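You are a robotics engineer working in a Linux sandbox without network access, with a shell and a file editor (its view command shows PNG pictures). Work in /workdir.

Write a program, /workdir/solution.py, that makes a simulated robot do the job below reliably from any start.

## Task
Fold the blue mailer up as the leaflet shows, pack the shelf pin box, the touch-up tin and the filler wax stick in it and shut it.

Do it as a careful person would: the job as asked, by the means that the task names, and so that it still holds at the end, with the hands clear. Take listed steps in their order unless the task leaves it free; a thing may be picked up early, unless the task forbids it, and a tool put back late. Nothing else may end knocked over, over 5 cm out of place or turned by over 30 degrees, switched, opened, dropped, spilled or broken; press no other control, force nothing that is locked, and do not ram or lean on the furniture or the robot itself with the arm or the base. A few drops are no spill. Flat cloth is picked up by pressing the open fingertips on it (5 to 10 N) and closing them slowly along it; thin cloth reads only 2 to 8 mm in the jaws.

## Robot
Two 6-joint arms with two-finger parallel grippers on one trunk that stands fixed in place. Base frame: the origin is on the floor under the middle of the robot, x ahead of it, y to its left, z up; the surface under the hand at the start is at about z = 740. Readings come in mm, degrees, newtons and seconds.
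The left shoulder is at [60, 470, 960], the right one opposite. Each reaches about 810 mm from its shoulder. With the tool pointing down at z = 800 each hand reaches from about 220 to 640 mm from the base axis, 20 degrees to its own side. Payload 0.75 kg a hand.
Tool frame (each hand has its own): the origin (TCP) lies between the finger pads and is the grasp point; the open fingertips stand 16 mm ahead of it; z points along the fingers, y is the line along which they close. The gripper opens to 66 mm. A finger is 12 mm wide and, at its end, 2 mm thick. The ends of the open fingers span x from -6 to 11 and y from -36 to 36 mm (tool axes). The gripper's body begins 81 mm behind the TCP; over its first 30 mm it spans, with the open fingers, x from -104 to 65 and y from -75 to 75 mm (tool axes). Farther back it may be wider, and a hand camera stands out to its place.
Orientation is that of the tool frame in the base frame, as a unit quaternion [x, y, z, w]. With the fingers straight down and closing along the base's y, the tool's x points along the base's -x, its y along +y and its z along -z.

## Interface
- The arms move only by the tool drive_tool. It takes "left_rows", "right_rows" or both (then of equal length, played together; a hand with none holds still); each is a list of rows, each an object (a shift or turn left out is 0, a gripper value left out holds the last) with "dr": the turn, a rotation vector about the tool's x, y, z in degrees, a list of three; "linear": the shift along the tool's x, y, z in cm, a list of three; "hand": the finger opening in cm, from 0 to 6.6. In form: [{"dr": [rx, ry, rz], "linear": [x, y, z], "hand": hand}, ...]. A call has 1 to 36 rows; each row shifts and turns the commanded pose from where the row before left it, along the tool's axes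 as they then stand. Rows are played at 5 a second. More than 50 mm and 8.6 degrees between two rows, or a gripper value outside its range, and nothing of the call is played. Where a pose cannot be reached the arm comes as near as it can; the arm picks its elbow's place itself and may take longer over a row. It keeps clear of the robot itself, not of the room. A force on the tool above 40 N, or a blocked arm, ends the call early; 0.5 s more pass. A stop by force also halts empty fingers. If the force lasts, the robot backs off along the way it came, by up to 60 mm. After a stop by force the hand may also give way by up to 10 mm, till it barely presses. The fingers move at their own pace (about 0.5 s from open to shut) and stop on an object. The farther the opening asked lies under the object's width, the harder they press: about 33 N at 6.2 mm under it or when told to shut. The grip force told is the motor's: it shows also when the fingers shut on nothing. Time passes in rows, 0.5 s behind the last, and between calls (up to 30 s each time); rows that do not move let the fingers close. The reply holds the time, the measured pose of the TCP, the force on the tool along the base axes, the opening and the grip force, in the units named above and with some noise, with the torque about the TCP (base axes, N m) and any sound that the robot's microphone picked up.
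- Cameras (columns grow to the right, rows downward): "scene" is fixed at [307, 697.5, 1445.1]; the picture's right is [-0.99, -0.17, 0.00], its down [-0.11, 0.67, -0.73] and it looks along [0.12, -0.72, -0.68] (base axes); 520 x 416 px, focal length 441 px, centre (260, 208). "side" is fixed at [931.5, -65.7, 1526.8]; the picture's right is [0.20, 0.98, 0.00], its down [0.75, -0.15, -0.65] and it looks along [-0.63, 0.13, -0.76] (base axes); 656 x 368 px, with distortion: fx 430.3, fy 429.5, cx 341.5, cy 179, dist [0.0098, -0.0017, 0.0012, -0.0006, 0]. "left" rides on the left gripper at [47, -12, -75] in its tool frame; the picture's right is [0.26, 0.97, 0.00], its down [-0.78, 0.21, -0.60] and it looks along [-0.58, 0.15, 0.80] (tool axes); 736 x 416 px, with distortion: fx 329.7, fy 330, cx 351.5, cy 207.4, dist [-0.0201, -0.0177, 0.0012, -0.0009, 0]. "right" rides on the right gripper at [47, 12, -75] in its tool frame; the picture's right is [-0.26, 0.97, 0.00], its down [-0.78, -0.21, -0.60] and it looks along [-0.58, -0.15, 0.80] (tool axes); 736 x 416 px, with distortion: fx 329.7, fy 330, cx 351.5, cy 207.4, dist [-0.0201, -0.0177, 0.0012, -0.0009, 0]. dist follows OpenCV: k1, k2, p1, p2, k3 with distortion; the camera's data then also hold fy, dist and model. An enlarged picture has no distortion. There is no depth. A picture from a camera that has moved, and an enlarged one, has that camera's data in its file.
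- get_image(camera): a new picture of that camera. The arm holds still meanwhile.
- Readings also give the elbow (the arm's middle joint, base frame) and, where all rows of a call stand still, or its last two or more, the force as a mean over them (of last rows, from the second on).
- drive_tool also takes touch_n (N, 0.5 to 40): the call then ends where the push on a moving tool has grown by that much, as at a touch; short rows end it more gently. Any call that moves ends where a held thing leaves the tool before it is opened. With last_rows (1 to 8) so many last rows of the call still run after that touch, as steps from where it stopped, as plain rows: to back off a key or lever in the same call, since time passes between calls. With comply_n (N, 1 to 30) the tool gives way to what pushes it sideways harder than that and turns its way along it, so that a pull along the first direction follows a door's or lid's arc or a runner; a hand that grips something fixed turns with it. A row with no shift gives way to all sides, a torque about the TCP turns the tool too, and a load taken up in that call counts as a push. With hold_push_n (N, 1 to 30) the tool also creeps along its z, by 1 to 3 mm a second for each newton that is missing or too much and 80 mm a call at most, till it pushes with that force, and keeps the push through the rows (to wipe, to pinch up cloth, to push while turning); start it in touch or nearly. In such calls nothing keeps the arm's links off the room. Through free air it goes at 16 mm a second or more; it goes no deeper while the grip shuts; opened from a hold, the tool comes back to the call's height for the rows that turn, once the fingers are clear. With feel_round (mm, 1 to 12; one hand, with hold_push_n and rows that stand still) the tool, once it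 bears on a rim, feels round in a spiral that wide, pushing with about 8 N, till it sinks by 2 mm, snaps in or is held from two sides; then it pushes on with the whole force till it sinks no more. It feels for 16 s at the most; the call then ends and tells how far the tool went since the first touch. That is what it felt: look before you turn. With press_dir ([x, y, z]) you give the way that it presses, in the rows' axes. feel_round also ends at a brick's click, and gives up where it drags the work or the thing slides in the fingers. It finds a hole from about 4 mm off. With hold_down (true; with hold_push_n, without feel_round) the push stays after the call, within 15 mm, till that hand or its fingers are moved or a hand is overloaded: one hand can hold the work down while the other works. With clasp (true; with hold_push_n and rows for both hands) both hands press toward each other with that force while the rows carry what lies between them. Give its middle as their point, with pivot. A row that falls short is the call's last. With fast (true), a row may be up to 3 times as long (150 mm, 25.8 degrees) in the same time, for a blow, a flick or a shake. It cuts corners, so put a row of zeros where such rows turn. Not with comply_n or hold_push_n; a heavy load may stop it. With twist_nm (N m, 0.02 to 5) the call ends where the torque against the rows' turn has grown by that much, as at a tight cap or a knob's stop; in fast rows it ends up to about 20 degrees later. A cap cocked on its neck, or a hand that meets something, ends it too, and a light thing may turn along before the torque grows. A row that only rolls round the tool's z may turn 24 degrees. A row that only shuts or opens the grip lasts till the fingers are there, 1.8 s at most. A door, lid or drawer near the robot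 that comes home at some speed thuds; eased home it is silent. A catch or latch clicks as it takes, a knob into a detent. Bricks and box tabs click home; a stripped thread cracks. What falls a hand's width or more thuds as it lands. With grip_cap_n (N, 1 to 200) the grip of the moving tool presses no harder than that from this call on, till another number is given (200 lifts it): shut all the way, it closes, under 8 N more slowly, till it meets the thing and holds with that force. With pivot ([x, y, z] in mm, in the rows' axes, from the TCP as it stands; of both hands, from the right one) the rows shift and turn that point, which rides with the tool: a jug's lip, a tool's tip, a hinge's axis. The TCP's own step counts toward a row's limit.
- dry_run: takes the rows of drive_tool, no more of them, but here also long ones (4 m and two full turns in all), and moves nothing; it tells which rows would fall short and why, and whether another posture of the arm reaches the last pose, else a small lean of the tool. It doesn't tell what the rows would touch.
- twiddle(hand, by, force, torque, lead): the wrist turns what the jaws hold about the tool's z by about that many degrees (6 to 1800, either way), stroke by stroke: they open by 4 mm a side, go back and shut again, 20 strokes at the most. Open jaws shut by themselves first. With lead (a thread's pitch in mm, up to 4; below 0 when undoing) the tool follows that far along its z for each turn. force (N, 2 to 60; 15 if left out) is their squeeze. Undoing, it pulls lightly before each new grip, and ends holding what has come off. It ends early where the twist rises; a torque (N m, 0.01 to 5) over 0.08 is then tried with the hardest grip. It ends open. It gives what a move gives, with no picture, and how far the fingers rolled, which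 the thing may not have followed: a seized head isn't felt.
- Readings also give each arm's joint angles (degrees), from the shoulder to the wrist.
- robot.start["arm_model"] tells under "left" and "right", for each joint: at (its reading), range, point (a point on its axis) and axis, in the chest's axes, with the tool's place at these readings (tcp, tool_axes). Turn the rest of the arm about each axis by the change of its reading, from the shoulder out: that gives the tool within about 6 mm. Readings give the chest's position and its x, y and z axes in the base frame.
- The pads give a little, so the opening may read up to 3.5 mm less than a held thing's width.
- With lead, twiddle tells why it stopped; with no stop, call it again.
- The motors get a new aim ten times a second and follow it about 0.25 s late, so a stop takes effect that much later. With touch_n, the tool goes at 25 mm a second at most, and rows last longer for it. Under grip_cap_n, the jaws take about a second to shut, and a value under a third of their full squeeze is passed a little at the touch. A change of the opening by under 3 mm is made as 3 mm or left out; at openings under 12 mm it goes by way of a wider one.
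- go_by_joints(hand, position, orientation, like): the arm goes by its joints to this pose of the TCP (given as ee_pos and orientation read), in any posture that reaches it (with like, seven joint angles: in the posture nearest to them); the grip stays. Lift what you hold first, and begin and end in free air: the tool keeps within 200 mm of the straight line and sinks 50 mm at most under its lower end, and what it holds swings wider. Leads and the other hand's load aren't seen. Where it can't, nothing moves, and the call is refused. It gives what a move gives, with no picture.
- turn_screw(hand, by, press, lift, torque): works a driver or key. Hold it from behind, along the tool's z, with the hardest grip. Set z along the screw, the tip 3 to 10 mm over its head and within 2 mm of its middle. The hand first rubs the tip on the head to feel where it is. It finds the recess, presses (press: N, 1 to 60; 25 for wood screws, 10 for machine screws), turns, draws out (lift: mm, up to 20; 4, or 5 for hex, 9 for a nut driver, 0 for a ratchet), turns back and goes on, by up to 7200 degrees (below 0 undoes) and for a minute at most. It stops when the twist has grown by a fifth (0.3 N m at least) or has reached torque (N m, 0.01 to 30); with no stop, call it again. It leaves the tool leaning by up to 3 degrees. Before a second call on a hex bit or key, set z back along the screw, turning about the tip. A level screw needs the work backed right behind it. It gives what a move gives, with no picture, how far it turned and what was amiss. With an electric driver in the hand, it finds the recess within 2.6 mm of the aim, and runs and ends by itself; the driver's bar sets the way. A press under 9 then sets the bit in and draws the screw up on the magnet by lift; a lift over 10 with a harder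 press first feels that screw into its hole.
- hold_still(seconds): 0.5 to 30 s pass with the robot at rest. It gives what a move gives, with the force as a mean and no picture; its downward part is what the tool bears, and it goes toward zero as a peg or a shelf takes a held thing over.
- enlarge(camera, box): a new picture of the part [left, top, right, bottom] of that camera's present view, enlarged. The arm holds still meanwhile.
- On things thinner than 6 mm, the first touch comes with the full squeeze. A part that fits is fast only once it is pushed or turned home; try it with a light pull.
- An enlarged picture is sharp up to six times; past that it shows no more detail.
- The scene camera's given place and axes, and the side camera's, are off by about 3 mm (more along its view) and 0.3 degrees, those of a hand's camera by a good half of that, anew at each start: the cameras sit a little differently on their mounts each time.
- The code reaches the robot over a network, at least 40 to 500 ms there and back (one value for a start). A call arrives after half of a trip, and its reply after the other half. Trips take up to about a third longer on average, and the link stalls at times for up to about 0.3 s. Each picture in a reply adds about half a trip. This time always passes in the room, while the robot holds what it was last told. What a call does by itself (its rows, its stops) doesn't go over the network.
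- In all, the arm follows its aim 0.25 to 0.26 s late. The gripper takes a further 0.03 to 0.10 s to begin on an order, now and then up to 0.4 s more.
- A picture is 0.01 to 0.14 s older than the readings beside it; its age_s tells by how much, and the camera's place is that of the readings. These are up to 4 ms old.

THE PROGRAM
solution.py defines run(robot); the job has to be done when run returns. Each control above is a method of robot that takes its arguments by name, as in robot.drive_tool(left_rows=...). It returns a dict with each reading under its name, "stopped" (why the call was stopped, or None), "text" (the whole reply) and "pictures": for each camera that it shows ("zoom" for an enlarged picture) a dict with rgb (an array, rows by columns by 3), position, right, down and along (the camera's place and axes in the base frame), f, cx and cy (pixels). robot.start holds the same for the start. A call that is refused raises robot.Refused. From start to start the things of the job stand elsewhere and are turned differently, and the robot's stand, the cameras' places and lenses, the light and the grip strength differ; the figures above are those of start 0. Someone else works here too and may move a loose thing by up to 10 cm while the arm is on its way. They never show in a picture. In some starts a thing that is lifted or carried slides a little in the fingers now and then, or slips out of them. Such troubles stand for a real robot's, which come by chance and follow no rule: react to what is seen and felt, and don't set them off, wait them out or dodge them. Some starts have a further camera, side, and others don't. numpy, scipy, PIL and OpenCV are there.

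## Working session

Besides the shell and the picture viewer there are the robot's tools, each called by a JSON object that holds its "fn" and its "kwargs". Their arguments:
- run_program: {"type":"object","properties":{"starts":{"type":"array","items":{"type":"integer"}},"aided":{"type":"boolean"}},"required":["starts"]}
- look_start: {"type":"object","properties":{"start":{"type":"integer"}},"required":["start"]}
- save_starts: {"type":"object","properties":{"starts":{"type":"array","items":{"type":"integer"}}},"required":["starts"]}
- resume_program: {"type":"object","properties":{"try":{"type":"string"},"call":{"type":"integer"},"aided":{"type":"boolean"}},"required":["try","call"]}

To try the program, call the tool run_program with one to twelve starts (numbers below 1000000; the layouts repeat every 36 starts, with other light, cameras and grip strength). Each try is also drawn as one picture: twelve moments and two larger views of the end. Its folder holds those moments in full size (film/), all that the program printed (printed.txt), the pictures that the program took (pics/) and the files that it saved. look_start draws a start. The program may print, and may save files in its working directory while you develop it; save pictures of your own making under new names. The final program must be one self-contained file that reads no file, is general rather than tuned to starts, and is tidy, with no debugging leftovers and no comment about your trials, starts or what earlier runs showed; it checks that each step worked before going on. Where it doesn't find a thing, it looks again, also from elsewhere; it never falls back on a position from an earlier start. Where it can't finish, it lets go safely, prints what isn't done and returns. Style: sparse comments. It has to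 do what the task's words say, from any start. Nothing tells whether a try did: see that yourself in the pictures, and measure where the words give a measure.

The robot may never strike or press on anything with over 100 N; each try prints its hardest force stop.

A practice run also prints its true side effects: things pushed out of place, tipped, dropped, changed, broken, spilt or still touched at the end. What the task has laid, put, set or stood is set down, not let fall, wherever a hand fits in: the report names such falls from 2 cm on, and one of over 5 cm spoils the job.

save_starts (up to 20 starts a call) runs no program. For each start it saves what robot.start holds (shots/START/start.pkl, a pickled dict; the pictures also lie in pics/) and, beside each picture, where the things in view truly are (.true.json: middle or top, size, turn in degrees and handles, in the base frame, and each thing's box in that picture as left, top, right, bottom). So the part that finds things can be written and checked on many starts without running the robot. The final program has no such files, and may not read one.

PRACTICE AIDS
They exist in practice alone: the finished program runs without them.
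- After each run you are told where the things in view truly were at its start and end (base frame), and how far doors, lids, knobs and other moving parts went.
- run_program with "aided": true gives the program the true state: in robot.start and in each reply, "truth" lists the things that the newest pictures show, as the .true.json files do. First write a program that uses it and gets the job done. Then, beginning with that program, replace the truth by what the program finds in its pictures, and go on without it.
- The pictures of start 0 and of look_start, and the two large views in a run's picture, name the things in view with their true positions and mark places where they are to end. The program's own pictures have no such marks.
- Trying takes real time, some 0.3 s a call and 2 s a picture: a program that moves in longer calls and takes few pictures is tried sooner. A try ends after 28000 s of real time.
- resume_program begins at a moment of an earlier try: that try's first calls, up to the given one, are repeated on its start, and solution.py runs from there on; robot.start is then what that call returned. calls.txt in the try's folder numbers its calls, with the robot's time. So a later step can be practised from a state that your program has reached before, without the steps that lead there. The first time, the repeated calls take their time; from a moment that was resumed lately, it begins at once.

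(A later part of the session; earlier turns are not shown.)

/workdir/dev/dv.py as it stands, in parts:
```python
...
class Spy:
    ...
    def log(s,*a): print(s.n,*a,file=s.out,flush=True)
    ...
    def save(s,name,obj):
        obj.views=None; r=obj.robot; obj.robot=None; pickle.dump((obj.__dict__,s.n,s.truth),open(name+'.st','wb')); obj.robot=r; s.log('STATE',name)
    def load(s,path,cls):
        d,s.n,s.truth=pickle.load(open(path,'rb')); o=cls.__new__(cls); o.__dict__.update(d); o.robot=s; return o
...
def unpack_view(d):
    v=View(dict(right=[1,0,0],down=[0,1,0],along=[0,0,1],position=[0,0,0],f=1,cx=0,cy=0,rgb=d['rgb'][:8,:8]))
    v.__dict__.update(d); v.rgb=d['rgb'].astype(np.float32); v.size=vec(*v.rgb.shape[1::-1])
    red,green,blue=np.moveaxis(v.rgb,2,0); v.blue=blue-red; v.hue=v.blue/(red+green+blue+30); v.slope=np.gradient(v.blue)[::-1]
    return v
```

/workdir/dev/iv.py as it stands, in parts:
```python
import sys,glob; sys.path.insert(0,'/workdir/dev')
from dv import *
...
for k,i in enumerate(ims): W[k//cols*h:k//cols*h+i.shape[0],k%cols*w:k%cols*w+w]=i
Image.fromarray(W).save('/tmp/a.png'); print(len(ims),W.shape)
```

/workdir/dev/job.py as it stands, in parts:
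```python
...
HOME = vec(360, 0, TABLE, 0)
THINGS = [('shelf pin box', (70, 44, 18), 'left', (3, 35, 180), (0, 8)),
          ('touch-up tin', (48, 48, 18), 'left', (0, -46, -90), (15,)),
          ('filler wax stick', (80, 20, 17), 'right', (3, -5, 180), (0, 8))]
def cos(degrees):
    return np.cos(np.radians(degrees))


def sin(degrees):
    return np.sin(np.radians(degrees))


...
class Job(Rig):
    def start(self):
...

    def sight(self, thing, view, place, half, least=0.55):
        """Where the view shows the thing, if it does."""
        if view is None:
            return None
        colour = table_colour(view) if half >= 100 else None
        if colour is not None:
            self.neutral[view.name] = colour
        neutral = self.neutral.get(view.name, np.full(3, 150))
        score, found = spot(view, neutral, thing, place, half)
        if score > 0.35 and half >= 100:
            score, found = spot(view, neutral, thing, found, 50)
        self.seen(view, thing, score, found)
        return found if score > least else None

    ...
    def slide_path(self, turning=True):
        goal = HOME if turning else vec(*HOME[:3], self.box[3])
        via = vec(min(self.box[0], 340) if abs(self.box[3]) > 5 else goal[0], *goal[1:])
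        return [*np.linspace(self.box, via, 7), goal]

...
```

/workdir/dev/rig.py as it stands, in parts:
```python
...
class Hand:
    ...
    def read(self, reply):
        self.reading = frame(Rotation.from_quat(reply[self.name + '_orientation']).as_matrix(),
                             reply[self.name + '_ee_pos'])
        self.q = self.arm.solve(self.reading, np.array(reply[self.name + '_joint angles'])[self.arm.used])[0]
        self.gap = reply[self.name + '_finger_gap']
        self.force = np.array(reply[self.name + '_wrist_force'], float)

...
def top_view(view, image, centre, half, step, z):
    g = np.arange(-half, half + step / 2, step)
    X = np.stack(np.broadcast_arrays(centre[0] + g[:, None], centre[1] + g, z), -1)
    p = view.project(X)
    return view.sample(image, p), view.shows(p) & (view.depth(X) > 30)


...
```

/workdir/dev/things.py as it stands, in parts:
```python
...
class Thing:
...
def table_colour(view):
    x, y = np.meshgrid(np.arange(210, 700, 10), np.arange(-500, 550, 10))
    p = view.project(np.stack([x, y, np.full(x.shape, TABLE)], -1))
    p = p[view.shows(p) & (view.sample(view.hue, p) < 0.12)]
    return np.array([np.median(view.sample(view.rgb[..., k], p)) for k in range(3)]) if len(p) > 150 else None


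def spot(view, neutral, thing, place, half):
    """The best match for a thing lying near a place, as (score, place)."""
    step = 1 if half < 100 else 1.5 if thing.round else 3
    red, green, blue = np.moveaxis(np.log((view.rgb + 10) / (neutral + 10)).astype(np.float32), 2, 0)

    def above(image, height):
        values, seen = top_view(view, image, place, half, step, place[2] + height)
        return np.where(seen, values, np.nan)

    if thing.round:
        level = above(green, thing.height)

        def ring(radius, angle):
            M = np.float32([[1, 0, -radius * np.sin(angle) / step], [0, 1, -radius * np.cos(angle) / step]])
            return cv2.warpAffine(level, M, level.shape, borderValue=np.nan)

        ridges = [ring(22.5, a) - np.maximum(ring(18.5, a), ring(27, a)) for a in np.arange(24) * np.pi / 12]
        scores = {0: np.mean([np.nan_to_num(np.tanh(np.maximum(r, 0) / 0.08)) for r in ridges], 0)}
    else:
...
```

```bash
cd /workdir; for d in runs/058*; do echo $d; grep -v "^[0-9]* \(left\|right\) \[" $d/log.txt | grep -v '^ *\[' | cut -c1-200; tail -2 $d/printed.txt; done
```

```text
runs/058_start12
5 search [355.   0. 740.  39.] 0.91
7 fit [351.8   3.6 740.   38.1] 0.98 552 T [352.0, 4.0, 741.0] 38.0 tilt0 
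45 STATE start
47 see shelf left 0.88 [446. 294.  99.] err [ 0. -2.] 1
49 see shelf left 0.86 [446. 294.  99.] err [ 0. -2.] 1
51 see touch left 0.31 [595.5 370.    0. ] err [ 2.5 -3. ] 0
52 see touch scene 0.86 [594. 373.   0.] err [1. 0.] 0
54 see touch left 0.46 [594.  371.5   0. ] err [ 1.  -1.5] 0
55 see touch side 0.97 [592.5 372.5   0. ] err [-0.5 -0.5] 0
57 see touch left 0.48 [595.5 371.    0. ] err [ 2.5 -2. ] 0
59 see touch left 0.18 [153.  468.5   0. ] err [-440.    95.5] 0
60 see touch scene 0.17 [448.5 284.    0. ] err [-144.5  -89. ] 0
61 see touch side 0.14 [204. 197.   0.] err [-389. -176.] 0
63 see touch left 0.21 [308.  110.5   0. ] err [-285.  -262.5] 0
64 see touch scene 0.28 [654.5  22.    0. ] err [  61.5 -351. ] 0
65 see touch side 0.26 [654.5  10.    0. ] err [  61.5 -363. ] 0
67 see touch left 0.31 [436.5 -53.    0. ] err [-156.5 -426. ] 0
68 see touch scene 0.2 [358.5 128.5   0. ] err [-234.5 -244.5] 0
69 see touch side 0.2 [208.5 155.5   0. ] err [-384.5 -217.5] 0
72 see touch right 0.25 [442.5 -66.    0. ] err [-150.5 -439. ] 0
73 see touch scene 0.19 [471. -18.   0.] err [-122. -391.] 0
74 see touch side 0.08 [639.   19.5   0. ] err [  46.  -353.5] 0
76 see touch right 0.22 [ 365.5 -548.     0. ] err [-227.5 -921. ] 0
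77 see touch scene 0.09 [ 451.  -213.5    0. ] err [-142.  -586.5] 0
78 see touch side 0.16 [ 566.5 -515.     0. ] err [ -26.5 -888. ] 0
78 STUCK the touch-up tin is not found
83 see shelf left 0.86 [446. 294.  99.] err [ 0. -2.] 1
85 see touch left 0.31 [592.5 371.5   0. ] err [-0.5 -1.5] 0
86 see touch scene 0.86 [594. 373.   0.] err [1. 0.] 0
88 see touch left 0.53 [595.  370.5   0. ] err [ 2.  -2.5] 0
89 see touch side 0.97 [592.5 372.5   0. ] err [-0.5 -0.5] 0
91 see touch left 0.49 [595.5 371.    0. ] err [ 2.5 -2. ] 0
93 see touch left 0.17 [192.  294.5   0. ] err [-401.   -78.5] 0
94 see touch scene 0.19 [448.5 284.    0. ] err [-144.5  -89. ] 0
95 see touch side 0.14 [252.  189.5   0. ] err [-341.  -183.5] 0
97 see touch left 0.21 [308.  110.5   0. ] err [-285.  -262.5] 0
98 see touch scene 0.28 [654.5  22.    0. ] err [  61.5 -351. ] 0
99 see touch side 0.28 [654.5  10.    0. ] err [  61.5 -363. ] 0
101 see touch left 0.29 [436.5 -53.    0. ] err [-156.5 -426. ] 0
102 see touch scene 0.19 [249.   59.5   0. ] err [-344.  -313.5] 0
103 see touch side 0.19 [207. 154.   0.] err [-386. -219.] 0
106 see touch right 0.26 [441.  -67.5   0. ] err [-152.  -440.5] 0
107 see touch scene 0.18 [505.5  10.5   0. ] err [ -87.5 -362.5] 0
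108 see touch side 0.12 [634.5  24.    0. ] err [  41.5 -349. ] 0
110 see touch right 0.23 [ 365.5 -548.     0. ] err [-227.5 -921. ] 0
111 see touch scene 0.1 [ 418. -203.    0.] err [-175. -576.] 0
112 see touch side 0.14 [ 419.5 -498.5    0. ] err [-173.5 -871.5] 0
112 STUCK the touch-up tin is not found
117 see shelf left 0.86 [446. 294.  99.] err [ 0. -2.] 1
119 see touch left 0.3 [595.5 370.    0. ] err [ 2.5 -3. ] 0
120 see touch scene 0.86 [594. 373.   0.] err [1. 0.] 0
122 see touch left 0.46 [594.  371.5   0. ] err [ 1.  -1.5] 0
123 see touch side 0.97 [592.5 372.5   0. ] err [-0.5 -0.5] 0
125 see touch left 0.54 [595.5 371.    0. ] err [ 2.5 -2. ] 0
127 see touch left 0.17 [153. 467.   0.] err [-440.   94.] 0
128 see touch scene 0.18 [448.5 284.    0. ] err [-144.5  -89. ] 0
129 see touch side 0.15 [204. 197.   0.] err [-389. -176.] 0
131 see touch left 0.2 [308.  110.5   0. ] err [-285.  -262.5] 0
132 see touch scene 0.25 [654.5  68.5   0. ] err [  61.5 -304.5] 0
133 see touch side 0.27 [654.5  10.    0. ] err [  61.5 -363. ] 0
135 see touch left 0.3 [436.5 -53.    0. ] err [-156.5 -426. ] 0
136 see touch scene 0.19 [249.   59.5   0. ] err [-344.  -313.5] 0
137 see touch side 0.19 [207. 154.   0.] err [-386. -219.] 0
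140 see touch right 0.24 [442.5 -66.    0. ] err [-150.5 -439. ] 0
141 see touch scene 0.18 [505.5  10.5   0. ] err [ -87.5 -362.5] 0
142 see touch side 0.12 [640.5  19.5   0. ] err [  47.5 -353.5] 0
144 see touch right 0.22 [ 362.5 -546.5    0. ] err [-230.5 -919.5] 0
145 see touch scene 0.11 [ 409. -194.    0.] err [-184. -567.] 0
146 see touch side 0.14 [ 548.5 -501.5    0. ] err [ -44.5 -874.5] 0
146 STUCK the touch-up tin is not found
151 see shelf left 0.84 [445. 294.  99.] err [-1. -2.] 1
153 see touch left 0.31 [595.5 370.    0. ] err [ 2.5 -3. ] 0
154 see touch scene 0.86 [594. 373.   0.] err [1. 0.] 0
156 see touch left 0.49 [595.  370.5   0. ] err [ 2.  -2.5] 0
157 see touch side 0.97 [592.5 372.5   0. ] err [-0.5 -0.5] 0
159 see touch left 0.51 [595.5 371.    0. ] err [ 2.5 -2. ] 0
161 see touch left 0.18 [196.5 470.    0. ] err [-396.5   97. ] 0
162 see touch scene 0.18 [445.5 291.5   0. ] err [-147.5  -81.5] 0
163 see touch side 0.17 [252.  189.5   0. ] err [-341.  -183.5] 0
165 see touch left 0.21 [308.  110.5   0. ] err [-285.  -262.5] 0
166 see touch scene 0.25 [654.5  67.    0. ] err [  61.5 -306. ] 0
167 see touch side 0.27 [654.5  10.    0. ] err [  61.5 -363. ] 0
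169 see touch left 0.29 [436.5 -51.5   0. ] err [-156.5 -424.5] 0
170 see touch scene 0.17 [249.   59.5   0. ] err [-344.  -313.5] 0
171 see touch side 0.2 [207. 154.   0.] err [-386. -219.] 0
174 see touch right 0.24 [ 613.5 -127.5    0. ] err [  20.5 -500.5] 0
175 see touch scene 0.2 [505.5  10.5   0. ] err [ -87.5 -362.5] 0
176 see touch side 0.12 [640.5  19.5   0. ] err [  47.5 -353.5] 0
178 see touch right 0.23 [ 365.5 -548.     0. ] err [-227.5 -921. ] 0
179 see touch scene 0.09 [ 457.  -213.5    0. ] err [-136.  -586.5] 0
180 see touch side 0.15 [ 554.5 -513.5    0. ] err [ -38.5 -886.5] 0
180 STUCK the touch-up tin is not found
    raise Stuck('the %s is not found' % thing.name)
rig.Stuck: the touch-up tin is not found
runs/058_start19
5 search [270. 125. 740.  -3.] 0.86
7 fit [273.7 119.7 740.   -4.4] 0.91 804 T [272.0, 123.0, 741.0] -4.0 tilt0 
51 STATE start
53 see shelf left 0.89 [387. 380.  63.] err [ 0. -1.] 0
55 see shelf left 0.91 [387. 379.  63.] err [ 0. -2.] 0
57 see touch left 0.44 [577.5 310.    0. ] err [ 1.5 -1. ] 0
58 see touch scene 0.97 [577.5 308.5   0. ] err [ 1.5 -2.5] 0
60 see touch left 0.64 [576.  308.5   0. ] err [ 0.  -2.5] 0
63 see fille right 0.03 [ 468. -184.   40.] err [  6. -21.] 42
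64 see fille scene 0.39 [ 481. -171.  105.] err [19. -8.] -73
65 see fille side 0.65 [ 461. -166.  177.] err [-1. -3.] -1
67 see fille right 0.86 [ 467. -166.  177.] err [ 5. -3.] -1
70 see shelf left 0.9 [387. 379.  63.] err [ 0. -2.] 0
73 see shelf left 0.91 [387. 378.  63.] err [ 0. -3.] 0
75 down [-2.8  0.9 -0.7] [-1.1  0.   1.2]
76 grip 43.2
78 see shelf left 0.81 [428.6 420.8  63. ] err [ 0.6 -3.2] 0
78 slide [0.4 0.8 0. ]
80 set [-1.5  0.6 -1.3] [ 2.  -0.1  2.9] 43.2
84 see shelf left 0.91 [427. 421.  63.] err [ 0. -3.] 0
87 see fille right 0.87 [ 466. -166.  177.] err [ 4. -3.] -1
90 see fille right 0.87 [ 461. -166.  177.] err [-1. -3.] -1
92 down [-0.9 -0.7 -0.4] [1.8 1.1 2.3]
93 grip 19.5
95 see fille right 0.88 [ 432.2 -421.3  177. ] err [-0.8 -2.3] 0
95 slide [ 3.  -0.2 -0. ]
97 set [-1.2 -1.7 -1.2] [ 0.8 -0.2  2.9] 19.5
101 see fille right 0.85 [ 432. -421.  177.] err [ 3. -3.] 0
102 STATE room
109 slid [('left', array([-2.5,  4.3, -0.9]), array([-7. ,  8.3, 17. ])), ('right', array([-1.2, -2.7, -0.9]), array([4.9, 5.4, 1.9]))] T [349.0, 19.0, 742.0] -2.0 tilt0 
115 look [350.5  15.6 740.   -1.9] 0.9 T [349.0, 19.0, 742.0] -2.0 tilt0 
122 slid [('left', array([-1.9,  3. , -1. ]), array([-5. ,  6. , 14.6])), ('right', array([-1.7, -3.3, -0.6]), array([-0.4,  0.9,  1.7]))] T [357.0, 5.0, 741.0] -1.0 tilt0 
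128 look [358.9   2.3 740.   -0.6] 0.9 T [357.0, 5.0, 742.0] -1.0 tilt0 
128 STATE home
runs/058_start21
5 search [330. 125. 740.  18.] 0.89
7 fit [330.1 130.2 740.   16.4] 0.87 746 T [329.0, 127.0, 741.0] 16.0 tilt0 
51 STATE start
53 see shelf left 0.85 [407. 417. 132.] err [2. 2.] 0
55 see shelf left 0.92 [407. 417. 132.] err [2. 2.] 0
57 see touch left 0.41 [523.  376.5   0. ] err [3.  2.5] 0
58 see touch scene 0.99 [522.5 379.    0. ] err [2.5 5. ] 0
60 see touch left 0.34 [522.5 377.5   0. ] err [2.5 3.5] 0
61 see touch side 0.77 [522. 378.   0.] err [2. 4.] 0
63 see touch left 0.46 [523.  376.5   0. ] err [3.  2.5] 0
65 see touch left 0.48 [522.5 377.    0. ] err [2.5 3. ] 0
67 see touch left 0.49 [522.5 377.    0. ] err [2.5 3. ] 0
68 see touch scene 1.0 [522.5 378.5   0. ] err [2.5 4.5] 0
70 see touch left 0.45 [522.5 377.    0. ] err [2.5 3. ] 0
71 see touch side 0.73 [522.5 378.5   0. ] err [2.5 4.5] 0
73 see touch left 0.45 [522.5 377.    0. ] err [2.5 3. ] 0
75 see touch left 0.26 [327.5  23.5   0. ] err [-192.5 -350.5] 0
76 see touch scene 0.22 [677. 106.   0.] err [ 157. -268.] 0
77 see touch side 0.23 [684.5 137.5   0. ] err [ 164.5 -236.5] 0
79 see touch left 0.33 [324.  22.   0.] err [-196. -352.] 0
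80 see touch scene 0.17 [250.5   4.    0. ] err [-269.5 -370. ] 0
81 see touch side 0.19 [189. 172.   0.] err [-331. -202.] 0
84 see touch right 0.2 [ 643.5 -133.5    0. ] err [ 123.5 -507.5] 0
85 see touch scene 0.22 [ 634.5 -177.     0. ] err [ 114.5 -551. ] 0
86 see touch side 0.21 [ 642.  -133.5    0. ] err [ 122.  -507.5] 0
88 see touch right 0.2 [ 374.5 -536.     0. ] err [-145.5 -910. ] 0
89 see touch scene 0.14 [ 268. -569.    0.] err [-252. -943.] 0
90 see touch side 0.15 [ 224.5 -513.5    0. ] err [-295.5 -887.5] 0
90 STUCK the touch-up tin is not found
95 see shelf left 0.93 [407. 417. 132.] err [2. 2.] 0
97 see touch left 0.47 [522.  376.5   0. ] err [2.  2.5] 0
99 see touch left 0.46 [522.  376.5   0. ] err [2.  2.5] 0
100 see touch scene 0.99 [522.5 378.    0. ] err [2.5 4. ] 0
102 see touch left 0.44 [522.5 376.5   0. ] err [2.5 2.5] 0
103 see touch side 0.75 [522.  378.5   0. ] err [2.  4.5] 0
105 see touch left 0.42 [523. 376.   0.] err [3. 2.] 0
107 see touch left 0.29 [523.5 377.    0. ] err [3.5 3. ] 0
108 see touch scene 0.99 [522.5 378.5   0. ] err [2.5 4.5] 0
110 see touch left 0.43 [522.5 377.    0. ] err [2.5 3. ] 0
111 see touch side 0.71 [522.5 378.5   0. ] err [2.5 4.5] 0
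113 see touch left 0.43 [522.5 377.    0. ] err [2.5 3. ] 0
115 see touch left 0.29 [327.5  23.5   0. ] err [-192.5 -350.5] 0
116 see touch scene 0.25 [677.  104.5   0. ] err [ 157.  -269.5] 0
117 see touch side 0.23 [684.5 137.5   0. ] err [ 164.5 -236.5] 0
119 see touch left 0.3 [324.   20.5   0. ] err [-196.  -353.5] 0
120 see touch scene 0.17 [249.  -5.   0.] err [-271. -379.] 0
121 see touch side 0.2 [229.5 190.    0. ] err [-290.5 -184. ] 0
124 see touch right 0.21 [ 643.5 -133.5    0. ] err [ 123.5 -507.5] 0
125 see touch scene 0.21 [ 634.5 -177.     0. ] err [ 114.5 -551. ] 0
126 see touch side 0.21 [ 642.  -133.5    0. ] err [ 122.  -507.5] 0
128 see touch right 0.21 [ 365.5 -546.5    0. ] err [-154.5 -920.5] 0
129 see touch scene 0.12 [ 562.  -567.5    0. ] err [  42.  -941.5] 0
130 see touch side 0.15 [ 224.5 -513.5    0. ] err [-295.5 -887.5] 0
130 STUCK the touch-up tin is not found
135 see shelf left 0.93 [407. 417. 132.] err [2. 2.] 0
137 see touch left 0.43 [522.  377.5   0. ] err [2.  3.5] 0
138 see touch scene 0.99 [522.5 379.    0. ] err [2.5 5. ] 0
140 see touch left 0.38 [522.5 376.5   0. ] err [2.5 2.5] 0
141 see touch side 0.74 [522.  378.5   0. ] err [2.  4.5] 0
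143 see touch left 0.51 [522. 377.   0.] err [2. 3.] 0
145 see touch left 0.51 [522.5 376.5   0. ] err [2.5 2.5] 0
147 see touch left 0.45 [522.5 377.5   0. ] err [2.5 3.5] 0
148 see touch scene 1.0 [522.5 378.5   0. ] err [2.5 4.5] 0
150 see touch left 0.49 [522.5 377.    0. ] err [2.5 3. ] 0
151 see touch side 0.73 [522.5 378.5   0. ] err [2.5 4.5] 0
153 see touch left 0.48 [522.5 377.    0. ] err [2.5 3. ] 0
155 see touch left 0.27 [329.   23.5   0. ] err [-191.  -350.5] 0
156 see touch scene 0.22 [677. 106.   0.] err [ 157. -268.] 0
157 see touch side 0.24 [684.5 139.    0. ] err [ 164.5 -235. ] 0
159 see touch left 0.34 [324.   20.5   0. ] err [-196.  -353.5] 0
160 see touch scene 0.18 [381. 238.   0.] err [-139. -136.] 0
161 see touch side 0.2 [229.5 190.    0. ] err [-290.5 -184. ] 0
164 see touch right 0.2 [ 645.  -133.5    0. ] err [ 125.  -507.5] 0
165 see touch scene 0.21 [ 634.5 -177.     0. ] err [ 114.5 -551. ] 0
166 see touch side 0.21 [ 643.5 -135.     0. ] err [ 123.5 -509. ] 0
168 see touch right 0.21 [ 364. -545.    0.] err [-156. -919.] 0
169 see touch scene 0.12 [ 268. -569.    0.] err [-252. -943.] 0
170 see touch side 0.15 [ 224.5 -512.     0. ] err [-295.5 -886. ] 0
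170 STUCK the touch-up tin is not found
175 see shelf left 0.92 [407. 417. 132.] err [2. 2.] 0
177 see touch left 0.41 [522.  376.5   0. ] err [2.  2.5] 0
178 see touch scene 0.99 [522.5 378.    0. ] err [2.5 4. ] 0
180 see touch left 0.46 [522.5 377.    0. ] err [2.5 3. ] 0
181 see touch side 0.75 [522.  378.5   0. ] err [2.  4.5] 0
183 see touch left 0.31 [522. 377.   0.] err [2. 3.] 0
185 see touch left 0.33 [523.5 375.5   0. ] err [3.5 1.5] 0
186 see touch scene 0.99 [522.5 378.5   0. ] err [2.5 4.5] 0
188 see touch left 0.46 [522.5 377.    0. ] err [2.5 3. ] 0
189 see touch side 0.71 [522.5 378.5   0. ] err [2.5 4.5] 0
191 see touch left 0.42 [522.5 377.    0. ] err [2.5 3. ] 0
193 see touch left 0.29 [327.5  23.5   0. ] err [-192.5 -350.5] 0
194 see touch scene 0.24 [677.  107.5   0. ] err [ 157.  -266.5] 0
195 see touch side 0.24 [684.5 139.    0. ] err [ 164.5 -235. ] 0
197 see touch left 0.32 [324.   20.5   0. ] err [-196.  -353.5] 0
198 see touch scene 0.16 [250.5   4.    0. ] err [-269.5 -370. ] 0
199 see touch side 0.21 [229.5 190.    0. ] err [-290.5 -184. ] 0
202 see touch right 0.2 [ 643.5 -133.5    0. ] err [ 123.5 -507.5] 0
203 see touch scene 0.21 [ 634.5 -177.     0. ] err [ 114.5 -551. ] 0
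204 see touch side 0.21 [ 642.  -133.5    0. ] err [ 122.  -507.5] 0
206 see touch right 0.2 [ 376.  -537.5    0. ] err [-144.  -911.5] 0
207 see touch scene 0.12 [ 268. -569.    0.] err [-252. -943.] 0
208 see touch side 0.15 [ 224.5 -512.     0. ] err [-295.5 -886. ] 0
208 STUCK the touch-up tin is not found
    raise Stuck('the %s is not found' % thing.name)
rig.Stuck: the touch-up tin is not found
runs/058_start7
5 search [365.  35. 740. -30.] 0.92
7 fit [367.6  38.2 740.  -31.6] 0.95 631 T [367.0, 38.0, 741.0] -32.0 tilt0 
47 STATE start
49 see shelf left 0.42 [314. 360. 117.] err [4. 0.] -4
50 see shelf scene 0.75 [312. 361. 120.] err [2. 1.] -1
52 see shelf left 0.9 [312. 359. 120.] err [ 2. -1.] -1
54 see touch left 0.25 [658.5 131.5   0. ] err [ 234.5 -258.5] 0
55 see touch scene 0.87 [426.  390.5   0. ] err [2.  0.5] 0
57 see touch left 0.23 [424.5 390.5   0. ] err [0.5 0.5] 0
58 see touch side 0.14 [658.5 136.    0. ] err [ 234.5 -254. ] 0
60 see touch left 0.49 [426.  389.5   0. ] err [ 2.  -0.5] 0
62 see touch left 0.17 [426. 391.   0.] err [2. 1.] 0
63 see touch scene 0.95 [426.  390.5   0. ] err [2.  0.5] 0
65 see touch left 0.2 [426.  390.5   0. ] err [2.  0.5] 0
66 see touch side 0.15 [334.5 312.5   0. ] err [-89.5 -77.5] 0
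68 see touch left 0.24 [446.  116.5   0. ] err [  22.  -273.5] 0
69 see touch scene 0.24 [662.   74.5   0. ] err [ 238.  -315.5] 0
70 see touch side 0.24 [663.5  16.    0. ] err [ 239.5 -374. ] 0
72 see touch left 0.3 [388.5 151.    0. ] err [ -35.5 -239. ] 0
73 see touch scene 0.17 [276. -14.   0.] err [-148. -404.] 0
74 see touch side 0.16 [235.5 -33.5   0. ] err [-188.5 -423.5] 0
77 see touch right 0.22 [ 438.  -223.5    0. ] err [  14.  -613.5] 0
78 see touch scene 0.19 [277.5 -13.5   0. ] err [-146.5 -403.5] 0
79 see touch side 0.21 [ 433.5 -225.     0. ] err [   9.5 -615. ] 0
81 see touch right 0.21 [ 361. -542.    0.] err [ -63. -932.] 0
82 see touch scene 0.04 [ 199. -230.    0.] err [-225. -620.] 0
83 see touch side 0.22 [ 458.5 -261.5    0. ] err [  34.5 -651.5] 0
83 STUCK the touch-up tin is not found
88 see shelf left 0.9 [312. 360. 120.] err [2. 0.] -1
90 see touch left 0.23 [658.5 131.5   0. ] err [ 234.5 -258.5] 0
91 see touch scene 0.88 [426.  390.5   0. ] err [2.  0.5] 0
93 see touch left 0.18 [426. 392.   0.] err [2. 2.] 0
94 see touch side 0.15 [660.  107.5   0. ] err [ 236.  -282.5] 0
96 see touch left 0.41 [426. 390.   0.] err [2. 0.] 0
97 see touch scene 0.96 [426.  390.5   0. ] err [2.  0.5] 0
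99 see touch left 0.16 [321.  354.5   0. ] err [-103.   -35.5] 0
100 see touch side 0.16 [334.5 312.5   0. ] err [-89.5 -77.5] 0
102 see touch left 0.25 [447.5 116.5   0. ] err [  23.5 -273.5] 0
103 see touch scene 0.24 [662.   74.5   0. ] err [ 238.  -315.5] 0
104 see touch side 0.24 [663.5  16.    0. ] err [ 239.5 -374. ] 0
106 see touch left 0.29 [388.5 151.    0. ] err [ -35.5 -239. ] 0
107 see touch scene 0.16 [276.  -15.5   0. ] err [-148.  -405.5] 0
108 see touch side 0.16 [235.5 -33.5   0. ] err [-188.5 -423.5] 0
111 see touch right 0.22 [ 450.  -262.5    0. ] err [  26.  -652.5] 0
112 see touch scene 0.17 [277.5 -13.5   0. ] err [-146.5 -403.5] 0
113 see touch side 0.21 [ 433.5 -225.     0. ] err [   9.5 -615. ] 0
115 see touch right 0.23 [ 457. -260.    0.] err [  33. -650.] 0
116 see touch scene 0.04 [ 226.  -204.5    0. ] err [-198.  -594.5] 0
117 see touch side 0.21 [ 434.5 -225.5    0. ] err [  10.5 -615.5] 0
117 STUCK the touch-up tin is not found
122 see shelf left 0.89 [312. 359. 123.] err [ 2. -1.] 2
124 see touch left 0.25 [660.  131.5   0. ] err [ 236.  -258.5] 0
125 see touch scene 0.9 [426.  390.5   0. ] err [2.  0.5] 0
127 see touch left 0.2 [424.5 390.5   0. ] err [0.5 0.5] 0
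128 see touch side 0.14 [660.  107.5   0. ] err [ 236.  -282.5] 0
130 see touch left 0.42 [426.  389.5   0. ] err [ 2.  -0.5] 0
131 see touch scene 0.96 [426.  390.5   0. ] err [2.  0.5] 0
133 see touch left 0.22 [426.  390.5   0. ] err [2.  0.5] 0
134 see touch side 0.14 [334.5 312.5   0. ] err [-89.5 -77.5] 0
136 see touch left 0.24 [446. 118.   0.] err [  22. -272.] 0
137 see touch scene 0.23 [662.   74.5   0. ] err [ 238.  -315.5] 0
138 see touch side 0.25 [663.5  16.    0. ] err [ 239.5 -374. ] 0
140 see touch left 0.31 [388.5 149.5   0. ] err [ -35.5 -240.5] 0
141 see touch scene 0.15 [496.5  94.    0. ] err [  72.5 -296. ] 0
142 see touch side 0.15 [234. -35.   0.] err [-190. -425.] 0
145 see touch right 0.22 [ 459. -261.    0.] err [  35. -651.] 0
146 see touch scene 0.16 [277.5 -13.5   0. ] err [-146.5 -403.5] 0
147 see touch side 0.22 [ 433.5 -225.     0. ] err [   9.5 -615. ] 0
149 see touch right 0.22 [ 460. -260.    0.] err [  36. -650.] 0
150 see touch scene 0.04 [ 223.  -249.5    0. ] err [-201.  -639.5] 0
151 see touch side 0.21 [ 434.5 -225.5    0. ] err [  10.5 -615.5] 0
151 STUCK the touch-up tin is not found
156 see shelf left 0.89 [312. 359. 120.] err [ 2. -1.] -1
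158 see touch left 0.23 [660.  131.5   0. ] err [ 236.  -258.5] 0
159 see touch scene 0.89 [426.  390.5   0. ] err [2.  0.5] 0
161 see touch left 0.25 [424.5 390.5   0. ] err [0.5 0.5] 0
162 see touch side 0.15 [660.  107.5   0. ] err [ 236.  -282.5] 0
164 see touch left 0.46 [426.  390.5   0. ] err [2.  0.5] 0
166 see touch left 0.15 [321.  354.5   0. ] err [-103.   -35.5] 0
167 see touch scene 0.95 [426.  390.5   0. ] err [2.  0.5] 0
169 see touch left 0.19 [424.5 390.5   0. ] err [0.5 0.5] 0
170 see touch side 0.15 [334.5 312.5   0. ] err [-89.5 -77.5] 0
172 see touch left 0.27 [446. 118.   0.] err [  22. -272.] 0
173 see touch scene 0.25 [662.   74.5   0. ] err [ 238.  -315.5] 0
174 see touch side 0.24 [680. -20.   0.] err [ 256. -410.] 0
176 see touch left 0.29 [390. 148.   0.] err [ -34. -242.] 0
177 see touch scene 0.17 [277.5 -14.    0. ] err [-146.5 -404. ] 0
178 see touch side 0.16 [235.5 -33.5   0. ] err [-188.5 -423.5] 0
181 see touch right 0.22 [ 433.5 -225.     0. ] err [   9.5 -615. ] 0
182 see touch scene 0.14 [279.  -10.5   0. ] err [-145.  -400.5] 0
183 see touch side 0.22 [ 433.5 -225.     0. ] err [   9.5 -615. ] 0
185 see touch right 0.22 [ 458.5 -260.     0. ] err [  34.5 -650. ] 0
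186 see touch scene 0.04 [ 218.5 -230.     0. ] err [-205.5 -620. ] 0
187 see touch side 0.22 [ 434.5 -225.5    0. ] err [  10.5 -615.5] 0
187 STUCK the touch-up tin is not found
    raise Stuck('the %s is not found' % thing.name)
rig.Stuck: the touch-up tin is not found
```

```bash
cd /workdir
cat > /tmp/t4.py <<'E'
import sys,glob; sys.path.insert(0,'/workdir/dev')
from dv import *
from things import *
ims=[]
for run in sorted(glob.glob('/workdir/runs/05[78]*')):
    k=0
    for f in sorted(glob.glob(run+'/i*.pkl')):
        d=pickle.load(open(f,'rb'))
        if 'tin' not in d['thing'] or d['place'] is None or norm(d['place'][:2]-d['truth']['centre'][:2])>8: continue
        v=unpack_view(d['views'][0]); im=np.stack([top_view(v,v.rgb[...,c],d['place'],45,0.5,758)[0] for c in range(3)],-1).astype(np.uint8).copy()
        cv2.putText(im,run[-2:]+v.name,(2,12),0,0.45,(255,255,0)); ims.append(im); k+=1
        if k==6: break
ims+=[ims[0]*0]*(-len(ims)%7)
Image.fromarray(np.vstack([np.hstack(ims[k:k+7]) for k in range(0,len(ims),7)])).save('/tmp/a.png')
E
python3 /tmp/t4.py
```

```text
(no output)
```

View /tmp/a.png

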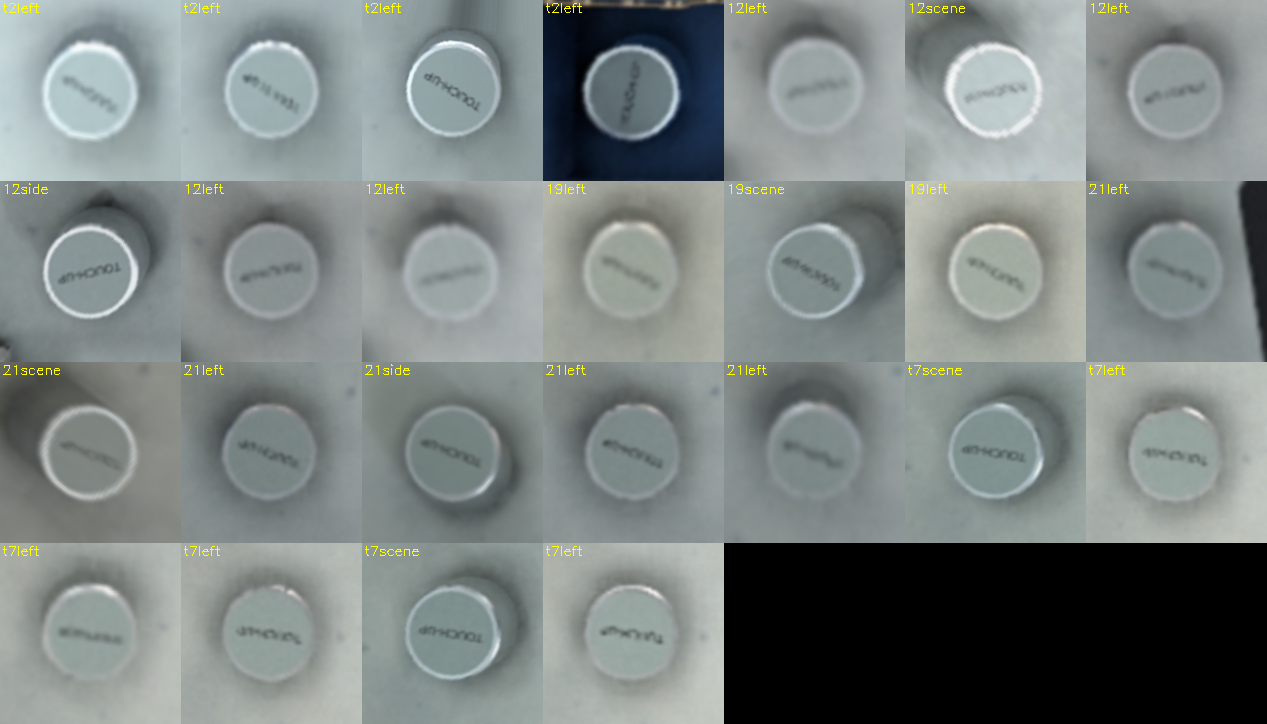

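```bash
cd /workdir; cat > /tmp/t5.py <<'E'
import sys,glob; sys.path.insert(0,'/workdir/dev')
from dv import *
from things import *
def score(v,c,half,step,eps,r,pw,z):
    lum=np.log(v.rgb.mean(2)+10).astype(np.float32)
    level,seen=top_view(v,lum,c,half,step,z)
    gx,gy=np.gradient(cv2.GaussianBlur(level,(0,0),0.8/step),step)
    m=np.hypot(gx,gy)+1e-9; w=seen*m/np.hypot(m,eps); th=np.arctan2(gy,gx)
    tot=0
    for a in np.arange(32)*np.pi/16:
        f=(w*np.maximum(-np.cos(th-a),0)**pw).astype(np.float32)
        M=np.float32([[1,0,-r*np.sin(a)/step],[0,1,-r*np.cos(a)/step]])
        g=(w*np.maximum(np.cos(th-a),0)**pw).astype(np.float32)
        M2=np.float32([[1,0,-21*np.sin(a)/step],[0,1,-21*np.cos(a)/step]])
        tot=tot+np.stack([cv2.warpAffine(f,M,f.shape),cv2.warpAffine(g,M2,f.shape)])
    return tot/32
D=[]
for run in sorted(glob.glob('/workdir/runs/05[78]*')):
    fs=[f for f in sorted(glob.glob(run+'/i*.pkl'))]; k=0
    for f in fs:
        d=pickle.load(open(f,'rb'))
        if 'tin' in d['thing'] and d['place'] is not None and k<20: D.append(d); k+=1
for eps,r,pw in ((0.005,24.3,8),(0.01,24.3,8),(0.005,24.3,20),(0.003,24.3,20)):
    res={0:([],[],[]),0.3:([],[],[])}
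    for d in D:
        v=unpack_view(d['views'][0]); c=d['place'][:2]; t=np.array(d['truth']['centre'][:2])
        S=score(v,c,150,1.5,eps,r,pw,d['place'][2]+18); g=np.arange(-150,150.1,1.5); dist=np.hypot(c[0]+g[:,None]-t[0],c[1]+g-t[1])
        for k,(pos,neg,err) in res.items():
            s=S[0]*(1-k)+k*S[1]
            neg.append(s[dist>12].max())
            if norm(c-t)<8: pos.append(s[dist<8].max()); err.append(dist.flat[s.argmax()])
    for k,(pos,neg,err) in res.items(): print(eps,r,pw,k,'pos',np.sort(pos)[:5].round(2)*100,'neg',np.sort(neg)[-5:].round(2)*100,'err',np.max(err).round(1),len(pos))
E
python3 /tmp/t5.py
```

```text
0.005 24.3 8 0 pos [69. 71. 72. 73. 81.] neg [46. 48. 49. 53. 54.] err 5.6 29
0.005 24.3 8 0.3 pos [57. 57. 59. 69. 72.] neg [35. 36. 36. 38. 39.] err 5.6 29
0.01 24.3 8 0 pos [67. 68. 69. 69. 79.] neg [43. 44. 46. 49. 50.] err 5.6 29
0.01 24.3 8 0.3 pos [53. 54. 56. 64. 69.] neg [32. 32. 32. 34. 37.] err 5.6 29
0.005 24.3 20 0 pos [57. 58. 59. 60. 67.] neg [35. 36. 38. 39. 39.] err 5.6 29
0.005 24.3 20 0.3 pos [46. 48. 48. 56. 62.] neg [26. 27. 27. 27. 29.] err 5.6 29
0.003 24.3 20 0 pos [58. 59. 60. 61. 67.] neg [38. 38. 39. 41. 41.] err 5.6 29
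0.003 24.3 20 0.3 pos [46. 48. 49. 57. 63.] neg [28. 29. 29. 29. 29.] err 5.6 29
```

```bash
cd /workdir; python3 - <<'E'
s=open('dev/things.py').read()
a=s.index("        level = above(green, thing.height)"); b=s.index("    else:\n        letters")
s=s[:a]+'''        level = cv2.GaussianBlur(above((red + green + blue) / 3, thing.height), (0, 0), 0.8 / step)
        gx, gy = np.nan_to_num(np.gradient(level, step))
        size = np.hypot(gx, gy) + 1e-9

        def edge(radius, sign, angle):
            facing = np.maximum(sign * (gx * np.cos(angle) + gy * np.sin(angle)) / size, 0)
            M = np.float32([[1, 0, -radius * np.sin(angle) / step], [0, 1, -radius * np.cos(angle) / step]])
            return cv2.warpAffine(facing ** 8 * size / np.hypot(size, 0.005), M, level.shape)

        scores = {0: sum(0.7 * edge(24.3, -1, a) + 0.3 * edge(21, 1, a) for a in np.arange(32) * np.pi / 16) / 32}
'''+s[b:]
open('dev/things.py','w').write(s)
s=open('dev/job.py').read()
s=s.replace("place, half, least=0.55)","place, half, least=0.5)")
s=s.replace("        goal = HOME if turning else vec(*HOME[:3], self.box[3])\n","        goal = self.box + 1.08 * (HOME - self.box) * (1, 1, 1, turning)\n")
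open('dev/job.py','w').write(s)
E
cat > /tmp/t6.py <<'E'
import sys,glob; sys.path.insert(0,'/workdir/dev')
from dv import *
from job import *
R={}
for f in sorted(glob.glob('/workdir/runs/05[78]*/i*.pkl'))[::2]:
    d=pickle.load(open(f,'rb'))
    if d['place'] is None: continue
    t=[Thing(*r) for r in THINGS if r[0]==d['thing']][0]; v=unpack_view(d['views'][0]); c=table_colour(v)
    s,p=spot(v,np.full(3,150) if c is None else c,t,d['place'],50)
    R.setdefault((t.name,bool(norm(p[:2]-d['truth']['centre'][:2])<8)),[]).append(round(float(s),2))
for k,v in R.items(): print(k,sorted(v)[:5],sorted(v)[-4:])
E
python3 /tmp/t6.py; ls runs/*/v*.pkl | sed 's/runs\///; s/_start2\/v[0-9]*//; s/.pkl//' | tr '\n' ' '
```

```text
('shelf pin box', True) [0.42, 0.85, 0.86, 0.87, 0.89] [0.91, 0.91, 0.95, 0.96]
('touch-up tin', True) [0.6, 0.63, 0.64, 0.64, 0.65] [0.92, 0.92, 0.93, 0.94]
('filler wax stick', True) [0.02, 0.65, 0.87, 0.87, 0.88] [0.87, 0.87, 0.88, 0.92]
('touch-up tin', False) [0.16, 0.16, 0.18, 0.19, 0.19] [0.31, 0.32, 0.33, 0.34]
('shelf pin box', False) [0.0] [0.0]
024_one 025_f 025_f 025_f 026_x 026_x 026_x 027_a 027_b 028_front 028_wing 028_lid 028_back 029_back 029_ear 029_ear 029_ear 029_ear 030_crack 030_roll 031_a 032_a 032_crack 032_roll 033_a 033_a 033_a 033_a 034_a 034_crack 034_roll 035_a 036_a 036_crack 037_roll 039_right 040_h 040_right 040_roll 041_done 042_done 043_done 044_rim 044_moved 044_e1 044_e2 044_held 044_crack 044_rolled 044_box 045_held 045_crack 046_held 046_crack 048_rolled 048_box 049_held 049_crack 050_seated 050_box 051_held 051_tuck 051_wing 051_wing2 052_held 052_wing 052_flaps 052_rim 053_held 053_wing 053_flaps 053_rim 054_shut 054_end 055_shut 055_end 057_packed 
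```

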